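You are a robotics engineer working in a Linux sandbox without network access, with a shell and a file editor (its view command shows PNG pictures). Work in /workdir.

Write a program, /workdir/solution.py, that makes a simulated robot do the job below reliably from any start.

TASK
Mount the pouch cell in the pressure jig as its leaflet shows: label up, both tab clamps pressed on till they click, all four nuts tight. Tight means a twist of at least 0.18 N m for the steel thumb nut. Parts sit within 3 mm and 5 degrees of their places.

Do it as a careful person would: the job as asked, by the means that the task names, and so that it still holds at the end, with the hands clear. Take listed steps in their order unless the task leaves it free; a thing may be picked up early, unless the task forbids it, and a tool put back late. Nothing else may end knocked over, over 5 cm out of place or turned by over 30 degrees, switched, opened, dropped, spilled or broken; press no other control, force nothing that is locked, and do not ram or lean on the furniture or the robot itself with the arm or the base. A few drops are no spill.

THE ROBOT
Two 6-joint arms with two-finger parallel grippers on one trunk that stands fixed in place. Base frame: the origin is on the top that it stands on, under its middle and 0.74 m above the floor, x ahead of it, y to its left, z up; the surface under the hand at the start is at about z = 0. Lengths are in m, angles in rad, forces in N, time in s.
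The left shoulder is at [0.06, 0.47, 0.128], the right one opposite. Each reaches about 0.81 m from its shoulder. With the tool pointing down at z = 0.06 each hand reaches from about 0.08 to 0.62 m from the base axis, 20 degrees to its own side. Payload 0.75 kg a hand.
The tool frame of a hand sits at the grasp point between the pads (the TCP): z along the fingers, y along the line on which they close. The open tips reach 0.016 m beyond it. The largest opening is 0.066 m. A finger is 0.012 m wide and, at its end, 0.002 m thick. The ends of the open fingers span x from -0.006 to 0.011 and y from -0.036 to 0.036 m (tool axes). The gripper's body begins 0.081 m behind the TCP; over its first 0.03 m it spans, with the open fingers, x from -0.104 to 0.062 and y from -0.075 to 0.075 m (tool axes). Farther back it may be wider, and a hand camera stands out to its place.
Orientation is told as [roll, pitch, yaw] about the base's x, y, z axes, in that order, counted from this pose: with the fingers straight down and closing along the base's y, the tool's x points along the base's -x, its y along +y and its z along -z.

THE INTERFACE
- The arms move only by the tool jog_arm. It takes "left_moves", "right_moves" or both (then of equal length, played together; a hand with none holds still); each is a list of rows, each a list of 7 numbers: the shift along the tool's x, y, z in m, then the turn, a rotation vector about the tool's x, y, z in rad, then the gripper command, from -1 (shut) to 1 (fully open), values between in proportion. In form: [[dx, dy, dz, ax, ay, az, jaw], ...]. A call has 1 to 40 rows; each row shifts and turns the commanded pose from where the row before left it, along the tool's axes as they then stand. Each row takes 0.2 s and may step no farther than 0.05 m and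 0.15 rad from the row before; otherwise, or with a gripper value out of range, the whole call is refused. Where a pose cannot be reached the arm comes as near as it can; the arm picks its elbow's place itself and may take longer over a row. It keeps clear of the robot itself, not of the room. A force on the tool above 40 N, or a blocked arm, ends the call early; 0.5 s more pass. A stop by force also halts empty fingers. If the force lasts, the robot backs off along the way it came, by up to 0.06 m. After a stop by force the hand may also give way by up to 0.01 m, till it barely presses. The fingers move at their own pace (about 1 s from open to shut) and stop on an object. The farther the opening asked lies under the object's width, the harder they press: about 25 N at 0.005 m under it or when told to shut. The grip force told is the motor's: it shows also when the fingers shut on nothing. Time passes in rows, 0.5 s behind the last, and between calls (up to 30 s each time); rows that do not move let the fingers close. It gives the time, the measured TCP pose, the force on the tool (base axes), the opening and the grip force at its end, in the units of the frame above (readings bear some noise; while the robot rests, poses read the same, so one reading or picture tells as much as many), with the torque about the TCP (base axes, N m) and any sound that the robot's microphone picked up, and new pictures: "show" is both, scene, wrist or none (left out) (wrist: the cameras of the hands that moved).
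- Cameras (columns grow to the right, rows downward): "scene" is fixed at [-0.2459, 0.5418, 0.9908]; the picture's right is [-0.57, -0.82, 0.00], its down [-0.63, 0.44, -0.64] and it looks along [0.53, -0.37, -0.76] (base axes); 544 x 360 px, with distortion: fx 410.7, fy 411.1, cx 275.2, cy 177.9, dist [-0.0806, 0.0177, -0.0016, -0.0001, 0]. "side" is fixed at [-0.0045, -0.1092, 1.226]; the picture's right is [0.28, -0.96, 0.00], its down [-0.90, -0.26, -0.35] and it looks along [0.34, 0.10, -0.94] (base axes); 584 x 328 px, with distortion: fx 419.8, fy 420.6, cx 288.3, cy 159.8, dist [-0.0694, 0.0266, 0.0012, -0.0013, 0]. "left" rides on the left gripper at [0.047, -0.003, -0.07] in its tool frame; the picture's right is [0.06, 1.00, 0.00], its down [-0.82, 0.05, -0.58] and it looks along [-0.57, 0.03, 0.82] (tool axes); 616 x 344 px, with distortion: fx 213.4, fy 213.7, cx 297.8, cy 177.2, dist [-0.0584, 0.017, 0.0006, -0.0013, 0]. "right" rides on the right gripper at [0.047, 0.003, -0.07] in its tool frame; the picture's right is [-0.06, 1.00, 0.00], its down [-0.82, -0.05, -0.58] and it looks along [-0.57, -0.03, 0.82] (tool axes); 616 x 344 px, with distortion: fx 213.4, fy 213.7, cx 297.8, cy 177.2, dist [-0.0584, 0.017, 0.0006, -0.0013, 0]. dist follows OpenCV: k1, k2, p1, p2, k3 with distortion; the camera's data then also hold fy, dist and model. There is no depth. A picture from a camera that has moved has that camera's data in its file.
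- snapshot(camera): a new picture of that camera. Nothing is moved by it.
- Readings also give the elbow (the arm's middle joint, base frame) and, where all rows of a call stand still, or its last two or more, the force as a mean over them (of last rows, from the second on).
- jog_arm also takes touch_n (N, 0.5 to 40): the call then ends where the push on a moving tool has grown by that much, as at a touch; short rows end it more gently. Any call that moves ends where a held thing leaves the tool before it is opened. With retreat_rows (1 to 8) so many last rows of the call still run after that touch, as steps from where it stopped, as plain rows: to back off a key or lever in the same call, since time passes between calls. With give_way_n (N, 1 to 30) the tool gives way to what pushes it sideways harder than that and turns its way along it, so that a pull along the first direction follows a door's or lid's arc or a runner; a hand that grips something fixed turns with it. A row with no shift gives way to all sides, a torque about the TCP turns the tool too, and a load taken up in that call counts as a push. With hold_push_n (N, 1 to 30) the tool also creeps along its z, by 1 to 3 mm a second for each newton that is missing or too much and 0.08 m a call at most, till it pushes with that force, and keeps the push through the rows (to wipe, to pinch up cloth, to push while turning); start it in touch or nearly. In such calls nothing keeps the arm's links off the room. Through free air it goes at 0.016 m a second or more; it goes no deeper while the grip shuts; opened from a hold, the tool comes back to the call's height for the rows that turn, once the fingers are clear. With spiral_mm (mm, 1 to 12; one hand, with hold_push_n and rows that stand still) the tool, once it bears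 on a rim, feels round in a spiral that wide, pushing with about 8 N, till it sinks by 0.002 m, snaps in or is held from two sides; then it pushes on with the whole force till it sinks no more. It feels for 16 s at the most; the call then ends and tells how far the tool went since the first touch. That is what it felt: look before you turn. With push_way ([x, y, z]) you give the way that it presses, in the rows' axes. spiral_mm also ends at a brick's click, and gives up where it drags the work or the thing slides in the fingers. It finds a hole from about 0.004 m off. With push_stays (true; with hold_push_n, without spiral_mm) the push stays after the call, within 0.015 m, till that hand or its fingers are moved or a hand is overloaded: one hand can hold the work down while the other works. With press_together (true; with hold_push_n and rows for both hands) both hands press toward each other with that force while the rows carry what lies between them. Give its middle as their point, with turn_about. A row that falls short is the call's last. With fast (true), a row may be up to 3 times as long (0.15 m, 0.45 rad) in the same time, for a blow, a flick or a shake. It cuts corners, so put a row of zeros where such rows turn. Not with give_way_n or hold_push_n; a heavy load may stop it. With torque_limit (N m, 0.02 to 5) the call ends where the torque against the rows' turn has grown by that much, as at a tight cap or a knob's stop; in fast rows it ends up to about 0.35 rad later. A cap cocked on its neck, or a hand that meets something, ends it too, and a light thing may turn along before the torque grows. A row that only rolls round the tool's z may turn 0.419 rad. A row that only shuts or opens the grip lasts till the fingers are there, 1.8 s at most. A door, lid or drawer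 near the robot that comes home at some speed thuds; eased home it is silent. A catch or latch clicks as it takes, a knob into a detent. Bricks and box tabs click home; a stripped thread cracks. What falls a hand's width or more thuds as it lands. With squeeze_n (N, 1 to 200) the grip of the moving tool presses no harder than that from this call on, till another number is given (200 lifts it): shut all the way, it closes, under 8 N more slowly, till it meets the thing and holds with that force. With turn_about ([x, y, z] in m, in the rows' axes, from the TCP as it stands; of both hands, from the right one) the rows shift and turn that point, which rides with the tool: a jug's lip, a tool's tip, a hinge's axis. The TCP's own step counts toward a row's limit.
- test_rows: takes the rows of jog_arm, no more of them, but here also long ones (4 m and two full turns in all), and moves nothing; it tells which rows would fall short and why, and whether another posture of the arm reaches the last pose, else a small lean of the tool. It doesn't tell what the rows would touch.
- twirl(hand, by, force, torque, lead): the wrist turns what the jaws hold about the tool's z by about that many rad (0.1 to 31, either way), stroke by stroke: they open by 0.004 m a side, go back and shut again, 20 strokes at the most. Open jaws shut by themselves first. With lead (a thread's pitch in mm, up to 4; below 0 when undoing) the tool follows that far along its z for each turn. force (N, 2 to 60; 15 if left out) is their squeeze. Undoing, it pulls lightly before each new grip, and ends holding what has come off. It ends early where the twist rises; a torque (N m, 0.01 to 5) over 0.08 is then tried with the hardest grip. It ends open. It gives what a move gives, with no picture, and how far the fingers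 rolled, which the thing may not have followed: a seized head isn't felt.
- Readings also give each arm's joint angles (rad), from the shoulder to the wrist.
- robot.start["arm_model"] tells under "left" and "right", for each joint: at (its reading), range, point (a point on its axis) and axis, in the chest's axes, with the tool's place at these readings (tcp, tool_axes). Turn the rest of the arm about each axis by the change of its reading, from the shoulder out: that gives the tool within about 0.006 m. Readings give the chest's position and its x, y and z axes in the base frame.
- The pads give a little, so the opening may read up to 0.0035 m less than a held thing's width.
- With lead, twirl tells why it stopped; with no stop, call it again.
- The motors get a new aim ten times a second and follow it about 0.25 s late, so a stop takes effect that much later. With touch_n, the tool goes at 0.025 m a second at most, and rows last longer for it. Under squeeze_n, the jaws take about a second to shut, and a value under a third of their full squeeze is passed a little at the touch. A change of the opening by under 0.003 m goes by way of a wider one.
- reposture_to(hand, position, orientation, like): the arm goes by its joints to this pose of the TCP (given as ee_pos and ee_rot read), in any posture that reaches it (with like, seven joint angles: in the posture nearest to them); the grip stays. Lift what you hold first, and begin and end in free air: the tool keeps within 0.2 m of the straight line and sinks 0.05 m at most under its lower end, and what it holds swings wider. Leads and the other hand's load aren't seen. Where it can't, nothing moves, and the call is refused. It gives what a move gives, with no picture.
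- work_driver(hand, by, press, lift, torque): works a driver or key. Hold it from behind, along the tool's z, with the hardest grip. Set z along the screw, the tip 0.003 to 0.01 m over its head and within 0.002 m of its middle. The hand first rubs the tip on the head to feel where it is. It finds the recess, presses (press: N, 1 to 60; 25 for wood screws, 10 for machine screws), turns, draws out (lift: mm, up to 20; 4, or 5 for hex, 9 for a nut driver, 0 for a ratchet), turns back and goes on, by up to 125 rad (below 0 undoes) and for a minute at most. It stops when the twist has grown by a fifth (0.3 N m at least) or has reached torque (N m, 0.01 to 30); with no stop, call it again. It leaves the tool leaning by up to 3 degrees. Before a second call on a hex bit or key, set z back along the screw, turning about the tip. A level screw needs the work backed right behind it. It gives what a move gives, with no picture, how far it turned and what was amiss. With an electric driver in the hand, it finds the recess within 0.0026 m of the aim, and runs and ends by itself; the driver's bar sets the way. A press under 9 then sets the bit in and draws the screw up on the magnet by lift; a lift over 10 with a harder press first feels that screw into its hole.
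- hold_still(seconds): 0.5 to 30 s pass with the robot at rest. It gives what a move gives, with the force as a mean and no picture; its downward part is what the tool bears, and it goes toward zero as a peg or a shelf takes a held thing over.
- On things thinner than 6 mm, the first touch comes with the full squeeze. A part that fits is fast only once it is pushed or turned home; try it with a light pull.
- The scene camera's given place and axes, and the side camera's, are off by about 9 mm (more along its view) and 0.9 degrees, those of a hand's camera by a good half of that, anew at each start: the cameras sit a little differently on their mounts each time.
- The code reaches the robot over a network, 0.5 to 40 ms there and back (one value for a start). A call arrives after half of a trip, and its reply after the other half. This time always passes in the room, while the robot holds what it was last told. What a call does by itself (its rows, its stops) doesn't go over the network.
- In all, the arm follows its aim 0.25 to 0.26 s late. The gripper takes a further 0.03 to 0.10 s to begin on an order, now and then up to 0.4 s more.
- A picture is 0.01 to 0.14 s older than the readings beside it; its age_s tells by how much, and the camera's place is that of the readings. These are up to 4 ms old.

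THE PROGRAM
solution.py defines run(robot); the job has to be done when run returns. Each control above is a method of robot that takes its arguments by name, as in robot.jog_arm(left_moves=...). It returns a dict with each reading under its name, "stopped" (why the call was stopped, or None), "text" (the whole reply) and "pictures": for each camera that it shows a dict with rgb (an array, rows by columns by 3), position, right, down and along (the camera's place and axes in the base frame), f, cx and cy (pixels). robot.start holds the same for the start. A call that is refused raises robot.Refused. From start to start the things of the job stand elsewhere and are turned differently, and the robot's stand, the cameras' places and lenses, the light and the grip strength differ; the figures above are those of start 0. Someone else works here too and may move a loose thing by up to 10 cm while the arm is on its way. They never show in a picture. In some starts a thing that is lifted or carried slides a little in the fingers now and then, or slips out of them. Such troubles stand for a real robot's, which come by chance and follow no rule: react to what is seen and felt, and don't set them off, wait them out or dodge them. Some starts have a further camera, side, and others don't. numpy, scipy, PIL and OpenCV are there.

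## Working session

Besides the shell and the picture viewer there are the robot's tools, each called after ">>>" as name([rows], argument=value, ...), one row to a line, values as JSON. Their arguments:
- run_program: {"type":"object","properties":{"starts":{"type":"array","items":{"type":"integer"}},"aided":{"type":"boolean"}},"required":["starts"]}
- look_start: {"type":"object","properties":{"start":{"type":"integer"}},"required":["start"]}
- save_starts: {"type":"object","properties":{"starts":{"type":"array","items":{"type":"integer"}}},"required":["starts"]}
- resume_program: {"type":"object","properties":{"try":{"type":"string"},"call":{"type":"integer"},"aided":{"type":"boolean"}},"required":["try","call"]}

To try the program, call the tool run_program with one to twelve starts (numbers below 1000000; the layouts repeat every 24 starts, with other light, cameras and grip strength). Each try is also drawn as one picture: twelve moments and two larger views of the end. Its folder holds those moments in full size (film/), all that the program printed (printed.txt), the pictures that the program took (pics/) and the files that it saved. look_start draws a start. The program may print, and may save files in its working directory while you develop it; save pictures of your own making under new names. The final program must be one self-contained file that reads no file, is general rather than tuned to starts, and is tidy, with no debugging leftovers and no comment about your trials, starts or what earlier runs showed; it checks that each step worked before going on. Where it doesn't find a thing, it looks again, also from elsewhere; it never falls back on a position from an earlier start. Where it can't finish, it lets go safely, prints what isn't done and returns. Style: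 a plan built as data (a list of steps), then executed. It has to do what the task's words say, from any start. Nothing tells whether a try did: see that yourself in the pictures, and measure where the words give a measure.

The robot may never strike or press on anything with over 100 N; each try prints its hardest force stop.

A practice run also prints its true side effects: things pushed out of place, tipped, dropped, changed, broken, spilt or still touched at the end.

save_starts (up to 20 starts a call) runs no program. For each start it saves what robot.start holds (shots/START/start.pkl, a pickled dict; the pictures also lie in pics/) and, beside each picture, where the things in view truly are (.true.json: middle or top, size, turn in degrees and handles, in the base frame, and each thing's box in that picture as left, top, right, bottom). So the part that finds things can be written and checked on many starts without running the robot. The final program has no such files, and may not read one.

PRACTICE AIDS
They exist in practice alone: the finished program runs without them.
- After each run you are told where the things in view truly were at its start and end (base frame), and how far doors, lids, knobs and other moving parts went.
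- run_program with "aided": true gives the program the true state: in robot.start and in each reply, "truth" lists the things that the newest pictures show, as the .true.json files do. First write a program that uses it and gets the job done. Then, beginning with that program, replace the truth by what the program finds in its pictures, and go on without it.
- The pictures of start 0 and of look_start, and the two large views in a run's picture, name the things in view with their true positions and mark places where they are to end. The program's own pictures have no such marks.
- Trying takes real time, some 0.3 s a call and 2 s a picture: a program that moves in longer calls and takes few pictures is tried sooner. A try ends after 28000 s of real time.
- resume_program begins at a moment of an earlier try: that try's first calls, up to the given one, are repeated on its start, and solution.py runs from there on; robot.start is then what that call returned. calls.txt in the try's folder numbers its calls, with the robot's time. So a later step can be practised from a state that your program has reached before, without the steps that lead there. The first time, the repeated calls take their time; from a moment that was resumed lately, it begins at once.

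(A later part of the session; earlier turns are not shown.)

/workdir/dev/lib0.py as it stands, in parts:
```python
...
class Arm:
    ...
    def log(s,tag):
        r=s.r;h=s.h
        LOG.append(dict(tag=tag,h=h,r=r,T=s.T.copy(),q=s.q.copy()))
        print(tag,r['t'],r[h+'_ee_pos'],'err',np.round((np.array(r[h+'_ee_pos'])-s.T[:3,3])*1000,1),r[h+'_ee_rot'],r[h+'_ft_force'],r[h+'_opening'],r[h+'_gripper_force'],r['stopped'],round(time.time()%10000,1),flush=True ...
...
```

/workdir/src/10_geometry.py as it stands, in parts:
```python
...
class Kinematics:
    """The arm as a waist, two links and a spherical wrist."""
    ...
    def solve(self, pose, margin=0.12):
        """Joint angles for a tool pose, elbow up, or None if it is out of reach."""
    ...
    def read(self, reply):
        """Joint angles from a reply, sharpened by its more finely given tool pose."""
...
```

>>> run_program(starts=[1,2,3,4,5,6,13,14,16,20,21,22], aided=true)

```text
start 1: the program ran to its end; ended at 52 s after 41 calls; force stops 0; side effects: none; picture: runs/007_start1/film.png
truly, at the start (base frame, m): jig base middle [0.231, 0.228, 0.056], turned -142.0 degrees; silicone pad middle [0.239, 0.37, 0.01], turned -90.0 degrees; silicone pad middle [0.25, 0.457, 0.01], turned -172.0 degrees; pouch cell middle [0.486, 0.359, 0.011], turned -71.0 degrees; pressure plate middle [0.442, 0.242, 0.02], turned 176.0 degrees; black top plate middle [0.475, 0.12, 0.021], turned -90.0 degrees; blue spring middle [0.258, -0.034, 0.021], turned -111.0 degrees; blue spring middle [0.165, -0.139, 0.015], turned 87.0 degrees; blue spring middle [0.437, -0.043, 0.021], turned -92.0 degrees; blue spring middle [0.221, -0.054, 0.021], turned 122.0 degrees; black tab clamp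 middle [0.335, 0.08, 0.016], turned -162.0 degrees; red tab clamp middle [0.343, 0.456, 0.016], turned 29.0 degrees; steel thumb nut middle [0.353, 0.357, 0.013], turned 97.0 degrees; steel thumb nut middle [0.398, 0.019, 0.013], turned -167.0 degrees; steel thumb nut middle [0.533, -0.062, 0.013], turned 95.0 degrees; steel thumb nut middle [0.386, 0.085, 0.013], turned -23.0 degrees
truly, at the end (base frame, m): jig base middle [0.231, 0.228, 0.056], turned -142.0 degrees; silicone pad middle [0.239, 0.37, 0.01], turned -90.0 degrees; silicone pad middle [0.25, 0.457, 0.01], turned -172.0 degrees; pouch cell middle [0.486, 0.359, 0.011], turned -71.0 degrees; pressure plate middle [0.442, 0.242, 0.02], turned 176.0 degrees; black top plate middle [0.475, 0.12, 0.021], turned -90.0 degrees; blue spring middle [0.258, -0.034, 0.021], turned -111.0 degrees; blue spring middle [0.165, -0.139, 0.015], turned 87.0 degrees; blue spring middle [0.437, -0.043, 0.021], turned -92.0 degrees; blue spring middle [0.221, -0.054, 0.021], turned 122.0 degrees; black tab clamp middle [0.335, 0.08, 0.016], turned -162.0 degrees; red tab clamp middle [0.343, 0.456, 0.016], turned 29.0 degrees; steel thumb nut middle [0.353, 0.357, 0.013], turned 97.0 degrees; steel thumb nut middle [0.398, 0.019, 0.013], turned -167.0 degrees; steel thumb nut middle [0.533, -0.062, 0.013], turned 95.0 degrees; steel thumb nut middle [0.386, 0.085, 0.013], turned -23.0 degrees

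start 2: the program ran to its end; ended at 53 s after 41 calls; force stops 0; side effects: none; picture: runs/007_start2/film.png
truly, at the start (base frame, m): jig base middle [0.297, 0.21, 0.056], turned -90.0 degrees; silicone pad middle [0.124, 0.134, 0.004], turned -18.0 degrees; silicone pad middle [0.275, 0.469, 0.01], turned 69.0 degrees; pouch cell middle [0.41, 0.414, 0.011], turned 11.0 degrees; pressure plate middle [0.476, 0.237, 0.02], turned 73.0 degrees; black top plate middle [0.487, 0.099, 0.021], turned 2.0 degrees; blue spring middle [0.288, 0.366, 0.021], turned -23.0 degrees; blue spring middle [0.131, 0.309, 0.015], turned 138.0 degrees; blue spring middle [0.308, 0.301, 0.021], turned -171.0 degrees; blue spring middle [0.269, 0.107, 0.021], turned -144.0 degrees; black tab clamp middle [0.328, 0.081, 0.016], turned -124.0 degrees; red tab clamp middle [0.245, 0.305, 0.016], turned -62.0 degrees; steel thumb nut middle [0.164, 0.211, 0.007], turned 131.0 degrees; steel thumb nut middle [0.555, -0.072, 0.007], turned 141.0 degrees; steel thumb nut middle [0.205, 0.024, 0.011], turned 21.0 degrees; steel thumb nut middle [0.395, -0.026, 0.013], turned 77.0 degrees
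truly, at the end (base frame, m): jig base middle [0.297, 0.21, 0.056], turned -90.0 degrees; silicone pad middle [0.124, 0.134, 0.004], turned -18.0 degrees; silicone pad middle [0.275, 0.469, 0.01], turned 69.0 degrees; pouch cell middle [0.41, 0.414, 0.011], turned 11.0 degrees; pressure plate middle [0.476, 0.237, 0.02], turned 73.0 degrees; black top plate middle [0.487, 0.099, 0.021], turned 2.0 degrees; blue spring middle [0.288, 0.366, 0.021], turned -23.0 degrees; blue spring middle [0.131, 0.309, 0.015], turned 138.0 degrees; blue spring middle [0.308, 0.301, 0.021], turned -171.0 degrees; blue spring middle [0.269, 0.107, 0.021], turned -144.0 degrees; black tab clamp middle [0.328, 0.081, 0.016], turned -124.0 degrees; red tab clamp middle [0.245, 0.305, 0.016], turned -62.0 degrees; steel thumb nut middle [0.164, 0.211, 0.007], turned 131.0 degrees; steel thumb nut middle [0.555, -0.072, 0.007], turned 141.0 degrees; steel thumb nut middle [0.205, 0.024, 0.011], turned 21.0 degrees; steel thumb nut middle [0.395, -0.026, 0.013], turned 77.0 degrees

start 3: the program ran to its end; ended at 51 s after 41 calls; force stops 0; side effects: none; picture: runs/007_start3/film.png
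truly, at the start (base frame, m): jig base middle [0.288, 0.202, 0.056], turned -180.0 degrees; silicone pad middle [0.235, 0.359, 0.01], turned -11.0 degrees; silicone pad middle [0.243, 0.454, 0.01], turned -54.0 degrees; pouch cell middle [0.371, 0.354, 0.011], turned -2.0 degrees; pressure plate middle [0.475, 0.28, 0.02], turned -90.0 degrees; black top plate middle [0.475, 0.12, 0.021], turned -90.0 degrees; blue spring middle [0.225, 0.057, 0.021], turned 79.0 degrees; blue spring middle [0.284, -0.076, 0.021], turned -77.0 degrees; blue spring middle [0.475, -0.089, 0.015], turned 150.0 degrees; blue spring middle [0.113, -0.019, 0.015], turned 98.0 degrees; black tab clamp middle [0.406, 0.104, 0.016], turned -142.0 degrees; red tab clamp middle [0.555, 0.17, 0.01], turned 168.0 degrees; steel thumb nut middle [0.181, 0.227, 0.007], turned -95.0 degrees; steel thumb nut middle [0.041, 0.083, 0.007], turned -121.0 degrees; steel thumb nut middle [0.384, -0.033, 0.013], turned -88.0 degrees; steel thumb nut middle [0.117, 0.199, 0.007], turned 104.0 degrees
truly, at the end (base frame, m): jig base middle [0.288, 0.202, 0.056], turned -180.0 degrees; silicone pad middle [0.235, 0.359, 0.01], turned -11.0 degrees; silicone pad middle [0.243, 0.454, 0.01], turned -54.0 degrees; pouch cell middle [0.371, 0.354, 0.011], turned -2.0 degrees; pressure plate middle [0.475, 0.28, 0.02], turned -90.0 degrees; black top plate middle [0.475, 0.12, 0.021], turned -90.0 degrees; blue spring middle [0.225, 0.057, 0.021], turned 79.0 degrees; blue spring middle [0.284, -0.076, 0.021], turned -77.0 degrees; blue spring middle [0.475, -0.089, 0.015], turned 150.0 degrees; blue spring middle [0.113, -0.019, 0.015], turned 98.0 degrees; black tab clamp middle [0.406, 0.104, 0.016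], turned -142.0 degrees; red tab clamp middle [0.555, 0.17, 0.01], turned 168.0 degrees; steel thumb nut middle [0.181, 0.227, 0.007], turned -95.0 degrees; steel thumb nut middle [0.041, 0.083, 0.007], turned -121.0 degrees; steel thumb nut middle [0.384, -0.033, 0.013], turned -88.0 degrees; steel thumb nut middle [0.117, 0.199, 0.007], turned 104.0 degrees

start 4: the program ran to its end; ended at 52 s after 41 calls; force stops 0; side effects: none; picture: runs/007_start4/film.png
truly, at the start (base frame, m): jig base middle [0.3, 0.208, 0.056], turned 167.0 degrees; silicone pad middle [0.129, 0.176, 0.004], turned 170.0 degrees; silicone pad middle [0.27, 0.44, 0.01], turned -90.0 degrees; pouch cell middle [0.371, 0.434, 0.011], turned -119.0 degrees; pressure plate middle [0.475, 0.28, 0.02], turned -90.0 degrees; black top plate middle [0.482, 0.077, 0.021], turned -179.0 degrees; blue spring middle [0.107, 0.313, 0.015], turned 110.0 degrees; blue spring middle [0.177, 0.07, 0.015], turned 118.0 degrees; blue spring middle [0.359, -0.042, 0.021], turned -136.0 degrees; blue spring middle [0.42, -0.014, 0.021], turned -139.0 degrees; black tab clamp middle [0.507, -0.099, 0.014], turned 154.0 degrees; red tab clamp middle [0.531, 0.449, 0.016], turned 149.0 degrees; steel thumb nut middle [0.269, -0.034, 0.013], turned 178.0 degrees; steel thumb nut middle [0.269, 0.057, 0.013], turned -110.0 degrees; steel thumb nut middle [0.363, 0.076, 0.013], turned 35.0 degrees; steel thumb nut middle [0.204, -0.007, 0.01], turned 135.0 degrees
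truly, at the end (base frame, m): jig base middle [0.3, 0.208, 0.056], turned 167.0 degrees; silicone pad middle [0.129, 0.176, 0.004], turned 170.0 degrees; silicone pad middle [0.27, 0.44, 0.01], turned -90.0 degrees; pouch cell middle [0.371, 0.434, 0.011], turned -119.0 degrees; pressure plate middle [0.475, 0.28, 0.02], turned -90.0 degrees; black top plate middle [0.482, 0.077, 0.021], turned -179.0 degrees; blue spring middle [0.107, 0.313, 0.015], turned 110.0 degrees; blue spring middle [0.177, 0.07, 0.015], turned 118.0 degrees; blue spring middle [0.359, -0.042, 0.021], turned -136.0 degrees; blue spring middle [0.42, -0.014, 0.021], turned -139.0 degrees; black tab clamp middle [0.507, -0.099, 0.014], turned 154.0 degrees; red tab clamp middle [0.531, 0.449, 0.016], turned 149.0 degrees; steel thumb nut middle [0.269, -0.034, 0.013], turned 178.0 degrees; steel thumb nut middle [0.269, 0.057, 0.013], turned -110.0 degrees; steel thumb nut middle [0.363, 0.076, 0.013], turned 35.0 degrees; steel thumb nut middle [0.204, -0.007, 0.01], turned 135.0 degrees

start 5: the program ran to its end; ended at 53 s after 41 calls; force stops 0; side effects: none; picture: runs/007_start5/film.png
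truly, at the start (base frame, m): jig base middle [0.297, 0.21, 0.056], turned -90.0 degrees; silicone pad middle [0.135, 0.352, 0.004], turned -4.0 degrees; silicone pad middle [0.27, 0.44, 0.01], turned -90.0 degrees; pouch cell middle [0.393, 0.453, 0.011], turned 65.0 degrees; pressure plate middle [0.459, 0.271, 0.02], turned -169.0 degrees; black top plate middle [0.475, 0.12, 0.021], turned -90.0 degrees; blue spring middle [0.126, 0.172, 0.015], turned 17.0 degrees; blue spring middle [0.215, -0.094, 0.015], turned 159.0 degrees; blue spring middle [0.408, 0.122, 0.021], turned 123.0 degrees; blue spring middle [0.281, -0.062, 0.021], turned -177.0 degrees; black tab clamp middle [0.192, 0.115, 0.014], turned 81.0 degrees; red tab clamp middle [0.498, 0.419, 0.016], turned -76.0 degrees; steel thumb nut middle [0.554, -0.041, 0.007], turned 101.0 degrees; steel thumb nut middle [0.17, 0.18, 0.007], turned 163.0 degrees; steel thumb nut middle [0.297, 0.312, 0.013], turned -23.0 degrees; steel thumb nut middle [0.358, -0.038, 0.013], turned -163.0 degrees
truly, at the end (base frame, m): jig base middle [0.297, 0.21, 0.056], turned -90.0 degrees; silicone pad middle [0.135, 0.352, 0.004], turned -4.0 degrees; silicone pad middle [0.27, 0.44, 0.01], turned -90.0 degrees; pouch cell middle [0.393, 0.453, 0.011], turned 65.0 degrees; pressure plate middle [0.459, 0.271, 0.02], turned -169.0 degrees; black top plate middle [0.475, 0.12, 0.021], turned -90.0 degrees; blue spring middle [0.126, 0.172, 0.015], turned 17.0 degrees; blue spring middle [0.215, -0.094, 0.015], turned 159.0 degrees; blue spring middle [0.408, 0.122, 0.021], turned 123.0 degrees; blue spring middle [0.281, -0.062, 0.021], turned -177.0 degrees; black tab clamp middle [0.192, 0.115, 0.014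], turned 81.0 degrees; red tab clamp middle [0.498, 0.419, 0.016], turned -76.0 degrees; steel thumb nut middle [0.554, -0.041, 0.007], turned 101.0 degrees; steel thumb nut middle [0.17, 0.18, 0.007], turned 163.0 degrees; steel thumb nut middle [0.297, 0.312, 0.013], turned -23.0 degrees; steel thumb nut middle [0.358, -0.038, 0.013], turned -163.0 degrees

start 6: the program ran to its end; ended at 52 s after 41 calls; force stops 0; side effects: none; picture: runs/007_start6/film.png
truly, at the start (base frame, m): jig base middle [0.271, 0.173, 0.056], turned -90.0 degrees; silicone pad middle [0.189, 0.364, 0.008], turned 171.0 degrees; silicone pad middle [0.251, 0.442, 0.01], turned 175.0 degrees; pouch cell middle [0.353, 0.346, 0.011], turned 180.0 degrees; pressure plate middle [0.475, 0.28, 0.02], turned -90.0 degrees; black top plate middle [0.475, 0.12, 0.021], turned -90.0 degrees; blue spring middle [0.245, 0.335, 0.021], turned 168.0 degrees; blue spring middle [0.21, -0.096, 0.007], turned 163.0 degrees; blue spring middle [0.17, 0.186, 0.015], turned -156.0 degrees; blue spring middle [0.497, -0.077, 0.021], turned 109.0 degrees; black tab clamp middle [0.633, -0.031, 0.01], turned 57.0 degrees; red tab clamp middle [0.55, 0.359, 0.01], turned -154.0 degrees; steel thumb nut middle [0.091, 0.239, 0.007], turned -93.0 degrees; steel thumb nut middle [0.368, -0.067, 0.013], turned -77.0 degrees; steel thumb nut middle [0.397, 0.245, 0.013], turned 173.0 degrees; steel thumb nut middle [0.118, 0.052, 0.007], turned 79.0 degrees
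truly, at the end (base frame, m): jig base middle [0.271, 0.173, 0.056], turned -90.0 degrees; silicone pad middle [0.189, 0.364, 0.008], turned 171.0 degrees; silicone pad middle [0.251, 0.442, 0.01], turned 175.0 degrees; pouch cell middle [0.353, 0.346, 0.011], turned 180.0 degrees; pressure plate middle [0.475, 0.28, 0.02], turned -90.0 degrees; black top plate middle [0.475, 0.12, 0.021], turned -90.0 degrees; blue spring middle [0.245, 0.335, 0.021], turned 168.0 degrees; blue spring middle [0.21, -0.096, 0.007], turned 163.0 degrees; blue spring middle [0.17, 0.186, 0.015], turned -156.0 degrees; blue spring middle [0.497, -0.077, 0.021], turned 109.0 degrees; black tab clamp middle [0.633, -0.031, 0.01], turned 57.0 degrees; red tab clamp middle [0.55, 0.359, 0.01], turned -154.0 degrees; steel thumb nut middle [0.091, 0.239, 0.007], turned -93.0 degrees; steel thumb nut middle [0.368, -0.067, 0.013], turned -77.0 degrees; steel thumb nut middle [0.397, 0.245, 0.013], turned 173.0 degrees; steel thumb nut middle [0.118, 0.052, 0.007], turned 79.0 degrees

start 13: the program ran to its end; ended at 53 s after 41 calls; force stops 0; side effects: none; picture: runs/007_start13/film.png
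truly, at the start (base frame, m): jig base middle [0.18, 0.203, 0.053], turned -34.0 degrees; silicone pad middle [0.242, 0.361, 0.01], turned -180.0 degrees; silicone pad middle [0.27, 0.44, 0.01], turned -90.0 degrees; pouch cell middle [0.438, 0.389, 0.011], turned -92.0 degrees; pressure plate middle [0.475, 0.28, 0.02], turned -90.0 degrees; black top plate middle [0.475, 0.12, 0.021], turned -90.0 degrees; blue spring middle [0.155, 0.064, 0.015], turned 52.0 degrees; blue spring middle [0.325, 0.315, 0.021], turned 157.0 degrees; blue spring middle [0.399, 0.135, 0.021], turned -178.0 degrees; blue spring middle [0.381, 0.051, 0.021], turned -98.0 degrees; black tab clamp middle [0.527, 0.003, 0.016], turned 103.0 degrees; red tab clamp middle [0.19, 0.478, 0.01], turned 55.0 degrees; steel thumb nut middle [0.483, -0.052, 0.013], turned 140.0 degrees; steel thumb nut middle [0.395, 0.326, 0.013], turned -160.0 degrees; steel thumb nut middle [0.308, -0.085, 0.011], turned -142.0 degrees; steel thumb nut middle [0.318, 0.134, 0.013], turned -81.0 degrees
truly, at the end (base frame, m): jig base middle [0.18, 0.203, 0.053], turned -34.0 degrees; silicone pad middle [0.242, 0.361, 0.01], turned -180.0 degrees; silicone pad middle [0.27, 0.44, 0.01], turned -90.0 degrees; pouch cell middle [0.438, 0.389, 0.011], turned -92.0 degrees; pressure plate middle [0.475, 0.28, 0.02], turned -90.0 degrees; black top plate middle [0.475, 0.12, 0.021], turned -90.0 degrees; blue spring middle [0.155, 0.064, 0.015], turned 52.0 degrees; blue spring middle [0.325, 0.315, 0.021], turned 157.0 degrees; blue spring middle [0.399, 0.135, 0.021], turned -178.0 degrees; blue spring middle [0.381, 0.051, 0.021], turned -98.0 degrees; black tab clamp middle [0.527, 0.003, 0.016], turned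 103.0 degrees; red tab clamp middle [0.19, 0.478, 0.01], turned 55.0 degrees; steel thumb nut middle [0.483, -0.052, 0.013], turned 140.0 degrees; steel thumb nut middle [0.395, 0.326, 0.013], turned -160.0 degrees; steel thumb nut middle [0.308, -0.085, 0.011], turned -142.0 degrees; steel thumb nut middle [0.318, 0.134, 0.013], turned -81.0 degrees

start 14: the program ran to its end; ended at 52 s after 41 calls; force stops 0; side effects: none; picture: runs/007_start14/film.png
truly, at the start (base frame, m): jig base middle [0.315, 0.244, 0.056], turned -92.0 degrees; silicone pad middle [0.158, 0.177, 0.004], turned -129.0 degrees; silicone pad middle [0.056, 0.298, 0.004], turned 47.0 degrees; pouch cell middle [0.269, 0.441, 0.011], turned -103.0 degrees; pressure plate middle [0.489, 0.357, 0.02], turned -71.0 degrees; black top plate middle [0.475, 0.12, 0.021], turned -90.0 degrees; blue spring middle [0.188, -0.002, 0.007], turned -93.0 degrees; blue spring middle [0.381, -0.036, 0.021], turned -81.0 degrees; blue spring middle [0.404, 0.023, 0.021], turned 35.0 degrees; blue spring middle [0.346, 0.121, 0.021], turned -3.0 degrees; black tab clamp middle [0.52, -0.091, 0.01], turned 153.0 degrees; red tab clamp middle [0.503, 0.467, 0.017], turned 17.0 degrees; steel thumb nut middle [0.524, -0.003, 0.013], turned 61.0 degrees; steel thumb nut middle [0.422, -0.065, 0.013], turned -116.0 degrees; steel thumb nut middle [0.311, 0.072, 0.013], turned 175.0 degrees; steel thumb nut middle [0.194, -0.07, 0.007], turned -69.0 degrees
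truly, at the end (base frame, m): jig base middle [0.315, 0.244, 0.056], turned -92.0 degrees; silicone pad middle [0.158, 0.177, 0.004], turned -129.0 degrees; silicone pad middle [0.056, 0.298, 0.004], turned 47.0 degrees; pouch cell middle [0.269, 0.441, 0.011], turned -103.0 degrees; pressure plate middle [0.489, 0.357, 0.02], turned -71.0 degrees; black top plate middle [0.475, 0.12, 0.021], turned -90.0 degrees; blue spring middle [0.188, -0.002, 0.007], turned -93.0 degrees; blue spring middle [0.381, -0.036, 0.021], turned -81.0 degrees; blue spring middle [0.404, 0.023, 0.021], turned 35.0 degrees; blue spring middle [0.346, 0.121, 0.021], turned -3.0 degrees; black tab clamp middle [0.52, -0.091, 0.01], turned 153.0 degrees; red tab clamp middle [0.503, 0.467, 0.017], turned 17.0 degrees; steel thumb nut middle [0.524, -0.003, 0.013], turned 61.0 degrees; steel thumb nut middle [0.422, -0.065, 0.013], turned -116.0 degrees; steel thumb nut middle [0.311, 0.072, 0.013], turned 175.0 degrees; steel thumb nut middle [0.194, -0.07, 0.007], turned -69.0 degrees

start 16: the program ran to its end; ended at 52 s after 41 calls; force stops 0; side effects: none; picture: runs/007_start16/film.png
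truly, at the start (base frame, m): jig base middle [0.297, 0.21, 0.056], turned -90.0 degrees; silicone pad middle [0.142, 0.209, 0.004], turned 24.0 degrees; silicone pad middle [0.147, 0.291, 0.004], turned 87.0 degrees; pouch cell middle [0.379, 0.395, 0.011], turned -90.0 degrees; pressure plate middle [0.477, 0.289, 0.02], turned -18.0 degrees; black top plate middle [0.494, 0.142, 0.021], turned -7.0 degrees; blue spring middle [0.215, 0.035, 0.021], turned -87.0 degrees; blue spring middle [0.435, -0.024, 0.021], turned -131.0 degrees; blue spring middle [0.483, -0.095, 0.007], turned -179.0 degrees; blue spring middle [0.114, 0.072, 0.015], turned -34.0 degrees; black tab clamp middle [0.44, -0.083, 0.012], turned 161.0 degrees; red tab clamp middle [0.278, 0.378, 0.016], turned 132.0 degrees; steel thumb nut middle [0.277, 0.053, 0.013], turned 25.0 degrees; steel thumb nut middle [0.076, -0.053, 0.007], turned -158.0 degrees; steel thumb nut middle [0.114, 0.127, 0.007], turned 172.0 degrees; steel thumb nut middle [0.548, 0.004, 0.01], turned -64.0 degrees
truly, at the end (base frame, m): jig base middle [0.297, 0.21, 0.056], turned -90.0 degrees; silicone pad middle [0.142, 0.209, 0.004], turned 24.0 degrees; silicone pad middle [0.147, 0.291, 0.004], turned 87.0 degrees; pouch cell middle [0.379, 0.395, 0.011], turned -90.0 degrees; pressure plate middle [0.477, 0.289, 0.02], turned -18.0 degrees; black top plate middle [0.494, 0.142, 0.021], turned -7.0 degrees; blue spring middle [0.215, 0.035, 0.021], turned -87.0 degrees; blue spring middle [0.435, -0.024, 0.021], turned -131.0 degrees; blue spring middle [0.483, -0.095, 0.007], turned -179.0 degrees; blue spring middle [0.114, 0.072, 0.015], turned -34.0 degrees; black tab clamp middle [0.44, -0.083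, 0.012], turned 161.0 degrees; red tab clamp middle [0.278, 0.378, 0.016], turned 132.0 degrees; steel thumb nut middle [0.277, 0.053, 0.013], turned 25.0 degrees; steel thumb nut middle [0.076, -0.053, 0.007], turned -158.0 degrees; steel thumb nut middle [0.114, 0.127, 0.007], turned 172.0 degrees; steel thumb nut middle [0.548, 0.004, 0.01], turned -64.0 degrees

start 20: the program ran to its end; ended at 52 s after 41 calls; force stops 0; side effects: none; picture: runs/007_start20/film.png
truly, at the start (base frame, m): jig base middle [0.149, 0.184, 0.053], turned 7.0 degrees; silicone pad middle [0.251, 0.334, 0.01], turned 84.0 degrees; silicone pad middle [0.213, 0.441, 0.01], turned 133.0 degrees; pouch cell middle [0.331, 0.462, 0.011], turned -84.0 degrees; pressure plate middle [0.475, 0.28, 0.02], turned -90.0 degrees; black top plate middle [0.475, 0.12, 0.021], turned -90.0 degrees; blue spring middle [0.226, 0.036, 0.021], turned -131.0 degrees; blue spring middle [0.452, -0.045, 0.021], turned 174.0 degrees; blue spring middle [0.554, -0.083, 0.015], turned -71.0 degrees; blue spring middle [0.339, -0.093, 0.015], turned 48.0 degrees; black tab clamp middle [0.397, 0.072, 0.016], turned 172.0 degrees; red tab clamp middle [0.386, 0.209, 0.016], turned 174.0 degrees; steel thumb nut middle [0.043, 0.084, 0.007], turned -29.0 degrees; steel thumb nut middle [0.279, -0.04, 0.013], turned -87.0 degrees; steel thumb nut middle [0.364, 0.317, 0.013], turned 3.0 degrees; steel thumb nut middle [0.549, -0.034, 0.008], turned 66.0 degrees
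truly, at the end (base frame, m): jig base middle [0.149, 0.184, 0.053], turned 7.0 degrees; silicone pad middle [0.251, 0.334, 0.01], turned 84.0 degrees; silicone pad middle [0.213, 0.441, 0.01], turned 133.0 degrees; pouch cell middle [0.331, 0.462, 0.011], turned -84.0 degrees; pressure plate middle [0.475, 0.28, 0.02], turned -90.0 degrees; black top plate middle [0.475, 0.12, 0.021], turned -90.0 degrees; blue spring middle [0.226, 0.036, 0.021], turned -131.0 degrees; blue spring middle [0.452, -0.045, 0.021], turned 174.0 degrees; blue spring middle [0.554, -0.083, 0.015], turned -71.0 degrees; blue spring middle [0.339, -0.093, 0.015], turned 48.0 degrees; black tab clamp middle [0.397, 0.072, 0.016], turned 172.0 degrees; red tab clamp middle [0.386, 0.209, 0.016], turned 174.0 degrees; steel thumb nut middle [0.043, 0.084, 0.007], turned -29.0 degrees; steel thumb nut middle [0.279, -0.04, 0.013], turned -87.0 degrees; steel thumb nut middle [0.364, 0.317, 0.013], turned 3.0 degrees; steel thumb nut middle [0.549, -0.034, 0.008], turned 66.0 degrees

start 21: the program ran to its end; ended at 52 s after 41 calls; force stops 0; side effects: none; picture: runs/007_start21/film.png
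truly, at the start (base frame, m): jig base middle [0.201, 0.203, 0.053], turned -12.0 degrees; silicone pad middle [0.4, 0.475, 0.01], turned 96.0 degrees; silicone pad middle [0.245, 0.339, 0.01], turned 119.0 degrees; pouch cell middle [0.379, 0.395, 0.011], turned -90.0 degrees; pressure plate middle [0.43, 0.282, 0.02], turned 74.0 degrees; black top plate middle [0.495, 0.095, 0.021], turned 1.0 degrees; blue spring middle [0.194, -0.011, 0.007], turned 100.0 degrees; blue spring middle [0.389, 0.068, 0.021], turned 101.0 degrees; blue spring middle [0.359, 0.106, 0.021], turned 144.0 degrees; blue spring middle [0.332, -0.036, 0.021], turned -158.0 degrees; black tab clamp middle [0.548, -0.062, 0.014], turned 0.0 degrees; red tab clamp middle [0.525, 0.474, 0.016], turned 81.0 degrees; steel thumb nut middle [0.53, 0.0, 0.013], turned 95.0 degrees; steel thumb nut middle [0.126, 0.074, 0.007], turned 98.0 degrees; steel thumb nut middle [0.429, -0.009, 0.013], turned -144.0 degrees; steel thumb nut middle [0.43, -0.057, 0.013], turned 176.0 degrees
truly, at the end (base frame, m): jig base middle [0.201, 0.203, 0.053], turned -12.0 degrees; silicone pad middle [0.4, 0.475, 0.01], turned 96.0 degrees; silicone pad middle [0.245, 0.339, 0.01], turned 119.0 degrees; pouch cell middle [0.379, 0.395, 0.011], turned -90.0 degrees; pressure plate middle [0.43, 0.282, 0.02], turned 74.0 degrees; black top plate middle [0.495, 0.095, 0.021], turned 1.0 degrees; blue spring middle [0.194, -0.011, 0.007], turned 100.0 degrees; blue spring middle [0.389, 0.068, 0.021], turned 101.0 degrees; blue spring middle [0.359, 0.106, 0.021], turned 144.0 degrees; blue spring middle [0.332, -0.036, 0.021], turned -158.0 degrees; black tab clamp middle [0.548, -0.062, 0.014], turned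 0.0 degrees; red tab clamp middle [0.525, 0.474, 0.016], turned 81.0 degrees; steel thumb nut middle [0.53, 0.0, 0.013], turned 95.0 degrees; steel thumb nut middle [0.126, 0.074, 0.007], turned 98.0 degrees; steel thumb nut middle [0.429, -0.009, 0.013], turned -144.0 degrees; steel thumb nut middle [0.43, -0.057, 0.013], turned 176.0 degrees

start 22: the program ran to its end; ended at 52 s after 41 calls; force stops 0; side effects: none; picture: runs/007_start22/film.png
truly, at the start (base frame, m): jig base middle [0.211, 0.185, 0.054], turned 97.0 degrees; silicone pad middle [0.27, 0.35, 0.01], turned -90.0 degrees; silicone pad middle [0.179, 0.345, 0.007], turned 126.0 degrees; pouch cell middle [0.206, 0.441, 0.011], turned 58.0 degrees; pressure plate middle [0.475, 0.28, 0.02], turned -90.0 degrees; black top plate middle [0.475, 0.12, 0.021], turned -90.0 degrees; blue spring middle [0.377, -0.095, 0.007], turned 0.0 degrees; blue spring middle [0.25, -0.05, 0.021], turned 75.0 degrees; blue spring middle [0.192, -0.075, 0.015], turned -149.0 degrees; blue spring middle [0.334, -0.05, 0.021], turned 97.0 degrees; black tab clamp middle [0.139, 0.015, 0.01], turned 92.0 degrees; red tab clamp middle [0.4, 0.35, 0.016], turned -90.0 degrees; steel thumb nut middle [0.549, -0.077, 0.01], turned -128.0 degrees; steel thumb nut middle [0.399, 0.124, 0.013], turned -43.0 degrees; steel thumb nut middle [0.425, -0.047, 0.013], turned 167.0 degrees; steel thumb nut middle [0.494, -0.065, 0.013], turned -12.0 degrees
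truly, at the end (base frame, m): jig base middle [0.211, 0.185, 0.054], turned 97.0 degrees; silicone pad middle [0.27, 0.35, 0.01], turned -90.0 degrees; silicone pad middle [0.179, 0.345, 0.007], turned 126.0 degrees; pouch cell middle [0.206, 0.441, 0.011], turned 58.0 degrees; pressure plate middle [0.475, 0.28, 0.02], turned -90.0 degrees; black top plate middle [0.475, 0.12, 0.021], turned -90.0 degrees; blue spring middle [0.377, -0.095, 0.007], turned 0.0 degrees; blue spring middle [0.25, -0.05, 0.021], turned 75.0 degrees; blue spring middle [0.192, -0.075, 0.015], turned -149.0 degrees; blue spring middle [0.334, -0.05, 0.021], turned 97.0 degrees; black tab clamp middle [0.139, 0.015, 0.01], turned 92.0 degrees; red tab clamp middle [0.4, 0.35, 0.016], turned -90.0 degrees; steel thumb nut middle [0.549, -0.077, 0.01], turned -128.0 degrees; steel thumb nut middle [0.399, 0.124, 0.013], turned -43.0 degrees; steel thumb nut middle [0.425, -0.047, 0.013], turned 167.0 degrees; steel thumb nut middle [0.494, -0.065, 0.013], turned -12.0 degrees
```

```bash
cd /workdir; grep -h -v None runs/007*/log.txt | cut -c1-200; cat > dev/a1.py <<'E'
exec(open('src/10_geometry.py').read())
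import pickle,glob
np.set_printoptions(precision=1,suppress=True,linewidth=200)
for f in sorted(glob.glob('runs/007*/log.pkl')):
    L=pickle.load(open(f,'rb'));k=Kinematics(L[0]['r'])
    Q=np.array([k.read(l['r']) for l in L]);C=np.array([k.solve(l['T'],0) for l in L]);fr=np.array([l['tag']=='fric' for l in L])[1:]
    E=(Q-C)[1:];D=C[1:]-Q[:-1]
    up=[E[fr&(D[:,i]>0.016),i] for i in range(6)];dn=[E[fr&(D[:,i]<-0.016),i] for i in range(6)]
    print(f[9:16],'half',np.array([(b.mean()-a.mean())*500 for a,b in zip(up,dn)]),'bias',np.array([(b.mean()+a.mean())*500 for a,b in zip(up,dn)]),'sd',np.array([(b.std()+a.std())*500 for a,b in zip(up,dn)]))
for d,e in list(zip(D[fr],E[fr]))[6:]: print(d*1000,e*1000)
E
python3 dev/a1.py
```

```text
start1/ half [2.3 9.4 7.1 3.2 2.3 1.7] bias [ 1.6 12.5  9.4  0.7 -0.3  1.6] sd [3.1 4.  3.4 2.1 3.  3.4]
start13 half [1.8 8.9 7.5 3.3 5.  3.2] bias [-0.9 15.3  6.5  0.2  1.6 -1.5] sd [2.4 2.4 4.6 1.7 3.8 3.1]
start14 half [3.1 9.1 7.6 2.7 4.6 3.1] bias [ 0.9 15.2  7.7  0.3 -1.3  0.6] sd [1.9 2.8 2.5 1.7 3.6 3.2]
start16 half [1.8 9.  6.1 3.5 4.5 1.1] bias [ 0.7 14.8  6.4  0.4  2.1  3.2] sd [2.6 4.6 4.7 2.2 2.6 2.7]
start2/ half [ 1.8 11.4  8.5  3.6  5.1  3.7] bias [ 2.4 13.5  7.5 -0.1  1.6  1.7] sd [2.1 1.8 1.9 1.8 1.2 1.6]
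start20 half [ 1.7 10.7  8.4  1.9  3.9  1.7] bias [ 1.  13.7  6.2  0.7  1.3  0.9] sd [2.  3.  3.6 2.  2.5 2.4]
start21 half [2.8 9.  6.7 2.4 3.  3.5] bias [ 2.  13.5 10.3 -0.7 -0.7  1. ] sd [2.2 2.9 3.2 2.1 3.2 2.9]
start22 half [ 1.4 10.2  5.8  2.1  3.3  2.9] bias [ 0.7 14.1  6.5 -0.1  2.1 -1.3] sd [1.2 2.9 3.  1.4 2.2 1.7]
start3/ half [ 1.5 10.   6.7  2.5  3.3  1.1] bias [ 1.1 13.8  6.3 -1.7  2.4  1.7] sd [2.1 1.6 2.2 1.3 3.4 2.9]
start4/ half [2.5 9.5 7.  2.5 4.5 4. ] bias [ 0.9 12.2  8.7 -0.8  0.8  1.2] sd [1.7 1.8 2.  1.6 2.2 2.4]
start5/ half [2.  9.7 6.5 3.9 4.2 2.2] bias [-2.8 15.3  6.3 -0.3 -1.  -2.3] sd [2.1 3.8 5.2 1.9 3.8 3.5]
start6/ half [ 2.4 10.5  7.8  2.7  4.2  3.2] bias [ 0.6 14.7  6.3 -0.   2.2 -0.9] sd [1.8 2.6 2.8 2.1 2.2 3.2]
[  3.3 -22.3  20.9  21.4 -29.5  27.1] [-0.4 22.4 -1.8 -2.1  4.3 -3.8]
[ 40.4  -4.1  -8.6 -34.1  50.1  12.7] [-0.8  4.5  8.2 -0.3  0.6 -3.5]
[  9.9   6.2  -6.3 -17.6 -29.9 -22.6] [-0.9  5.3  6.8  0.1  6.4  1.4]
[-60.9 -23.7  -5.3  38.  -30.1 -27.8] [ 1.8 24.8  4.6 -2.4  4.4 -0.3]
[ 15.3 -56.1  21.6 -21.4  25.9   8.4] [ 0.2 27.  -3.8  1.1 -3.4 -1.5]
[ 40.2  22.9 -18.3 -35.3  -2.1  20.4] [-0.4  7.1 11.8  5.7  0.7  0.8]
[-11.2 -45.9  12.   12.  -15.    4.2] [ 4.8 30.6 -8.3 -4.5  9.3 -0.5]
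[-24.   21.8 -24.3  18.3  -3.6 -40.1] [ 3.6  6.   9.6 -4.5  4.3  3.5]
[-30.2 -33.4  -1.7  43.  -11.8  52.1] [ 2.9 28.8  1.5 -2.9 10.  -4.7]
[ 16.9  -9.9 -21.8 -37.7  10.1  -8.4] [-3.8  8.9 13.1  4.6  0.1 -1.8]
[ 34.6 -15.4  20.5  35.1  19.9   6.1] [-4.2 15.3 -4.8 -0.8  0.7 -5. ]
[-45.8 -65.4 -45.1 -49.2 -50.7 -45. ] [-1.  21.4 16.3  4.2  4.4 -2. ]
[51.  28.6 33.6 45.8 45.6 52. ] [-2.8  2.7  2.2 -3.  -3.7 -8.2]
[-47.2 -52.8 -52.2 -47.  -46.3 -41.8] [ 5.3 26.9 13.8 -0.7  9.3  9. ]
[44.7 23.1 36.2 50.6 40.7 40.9] [-0.2  0.9  0.6 -6.3 -3.9 -5.1]
[-49.8 -51.  -50.6 -43.7 -46.1 -44.9] [ 1.5 26.5 14.2  3.8  9.5  2.2]
```

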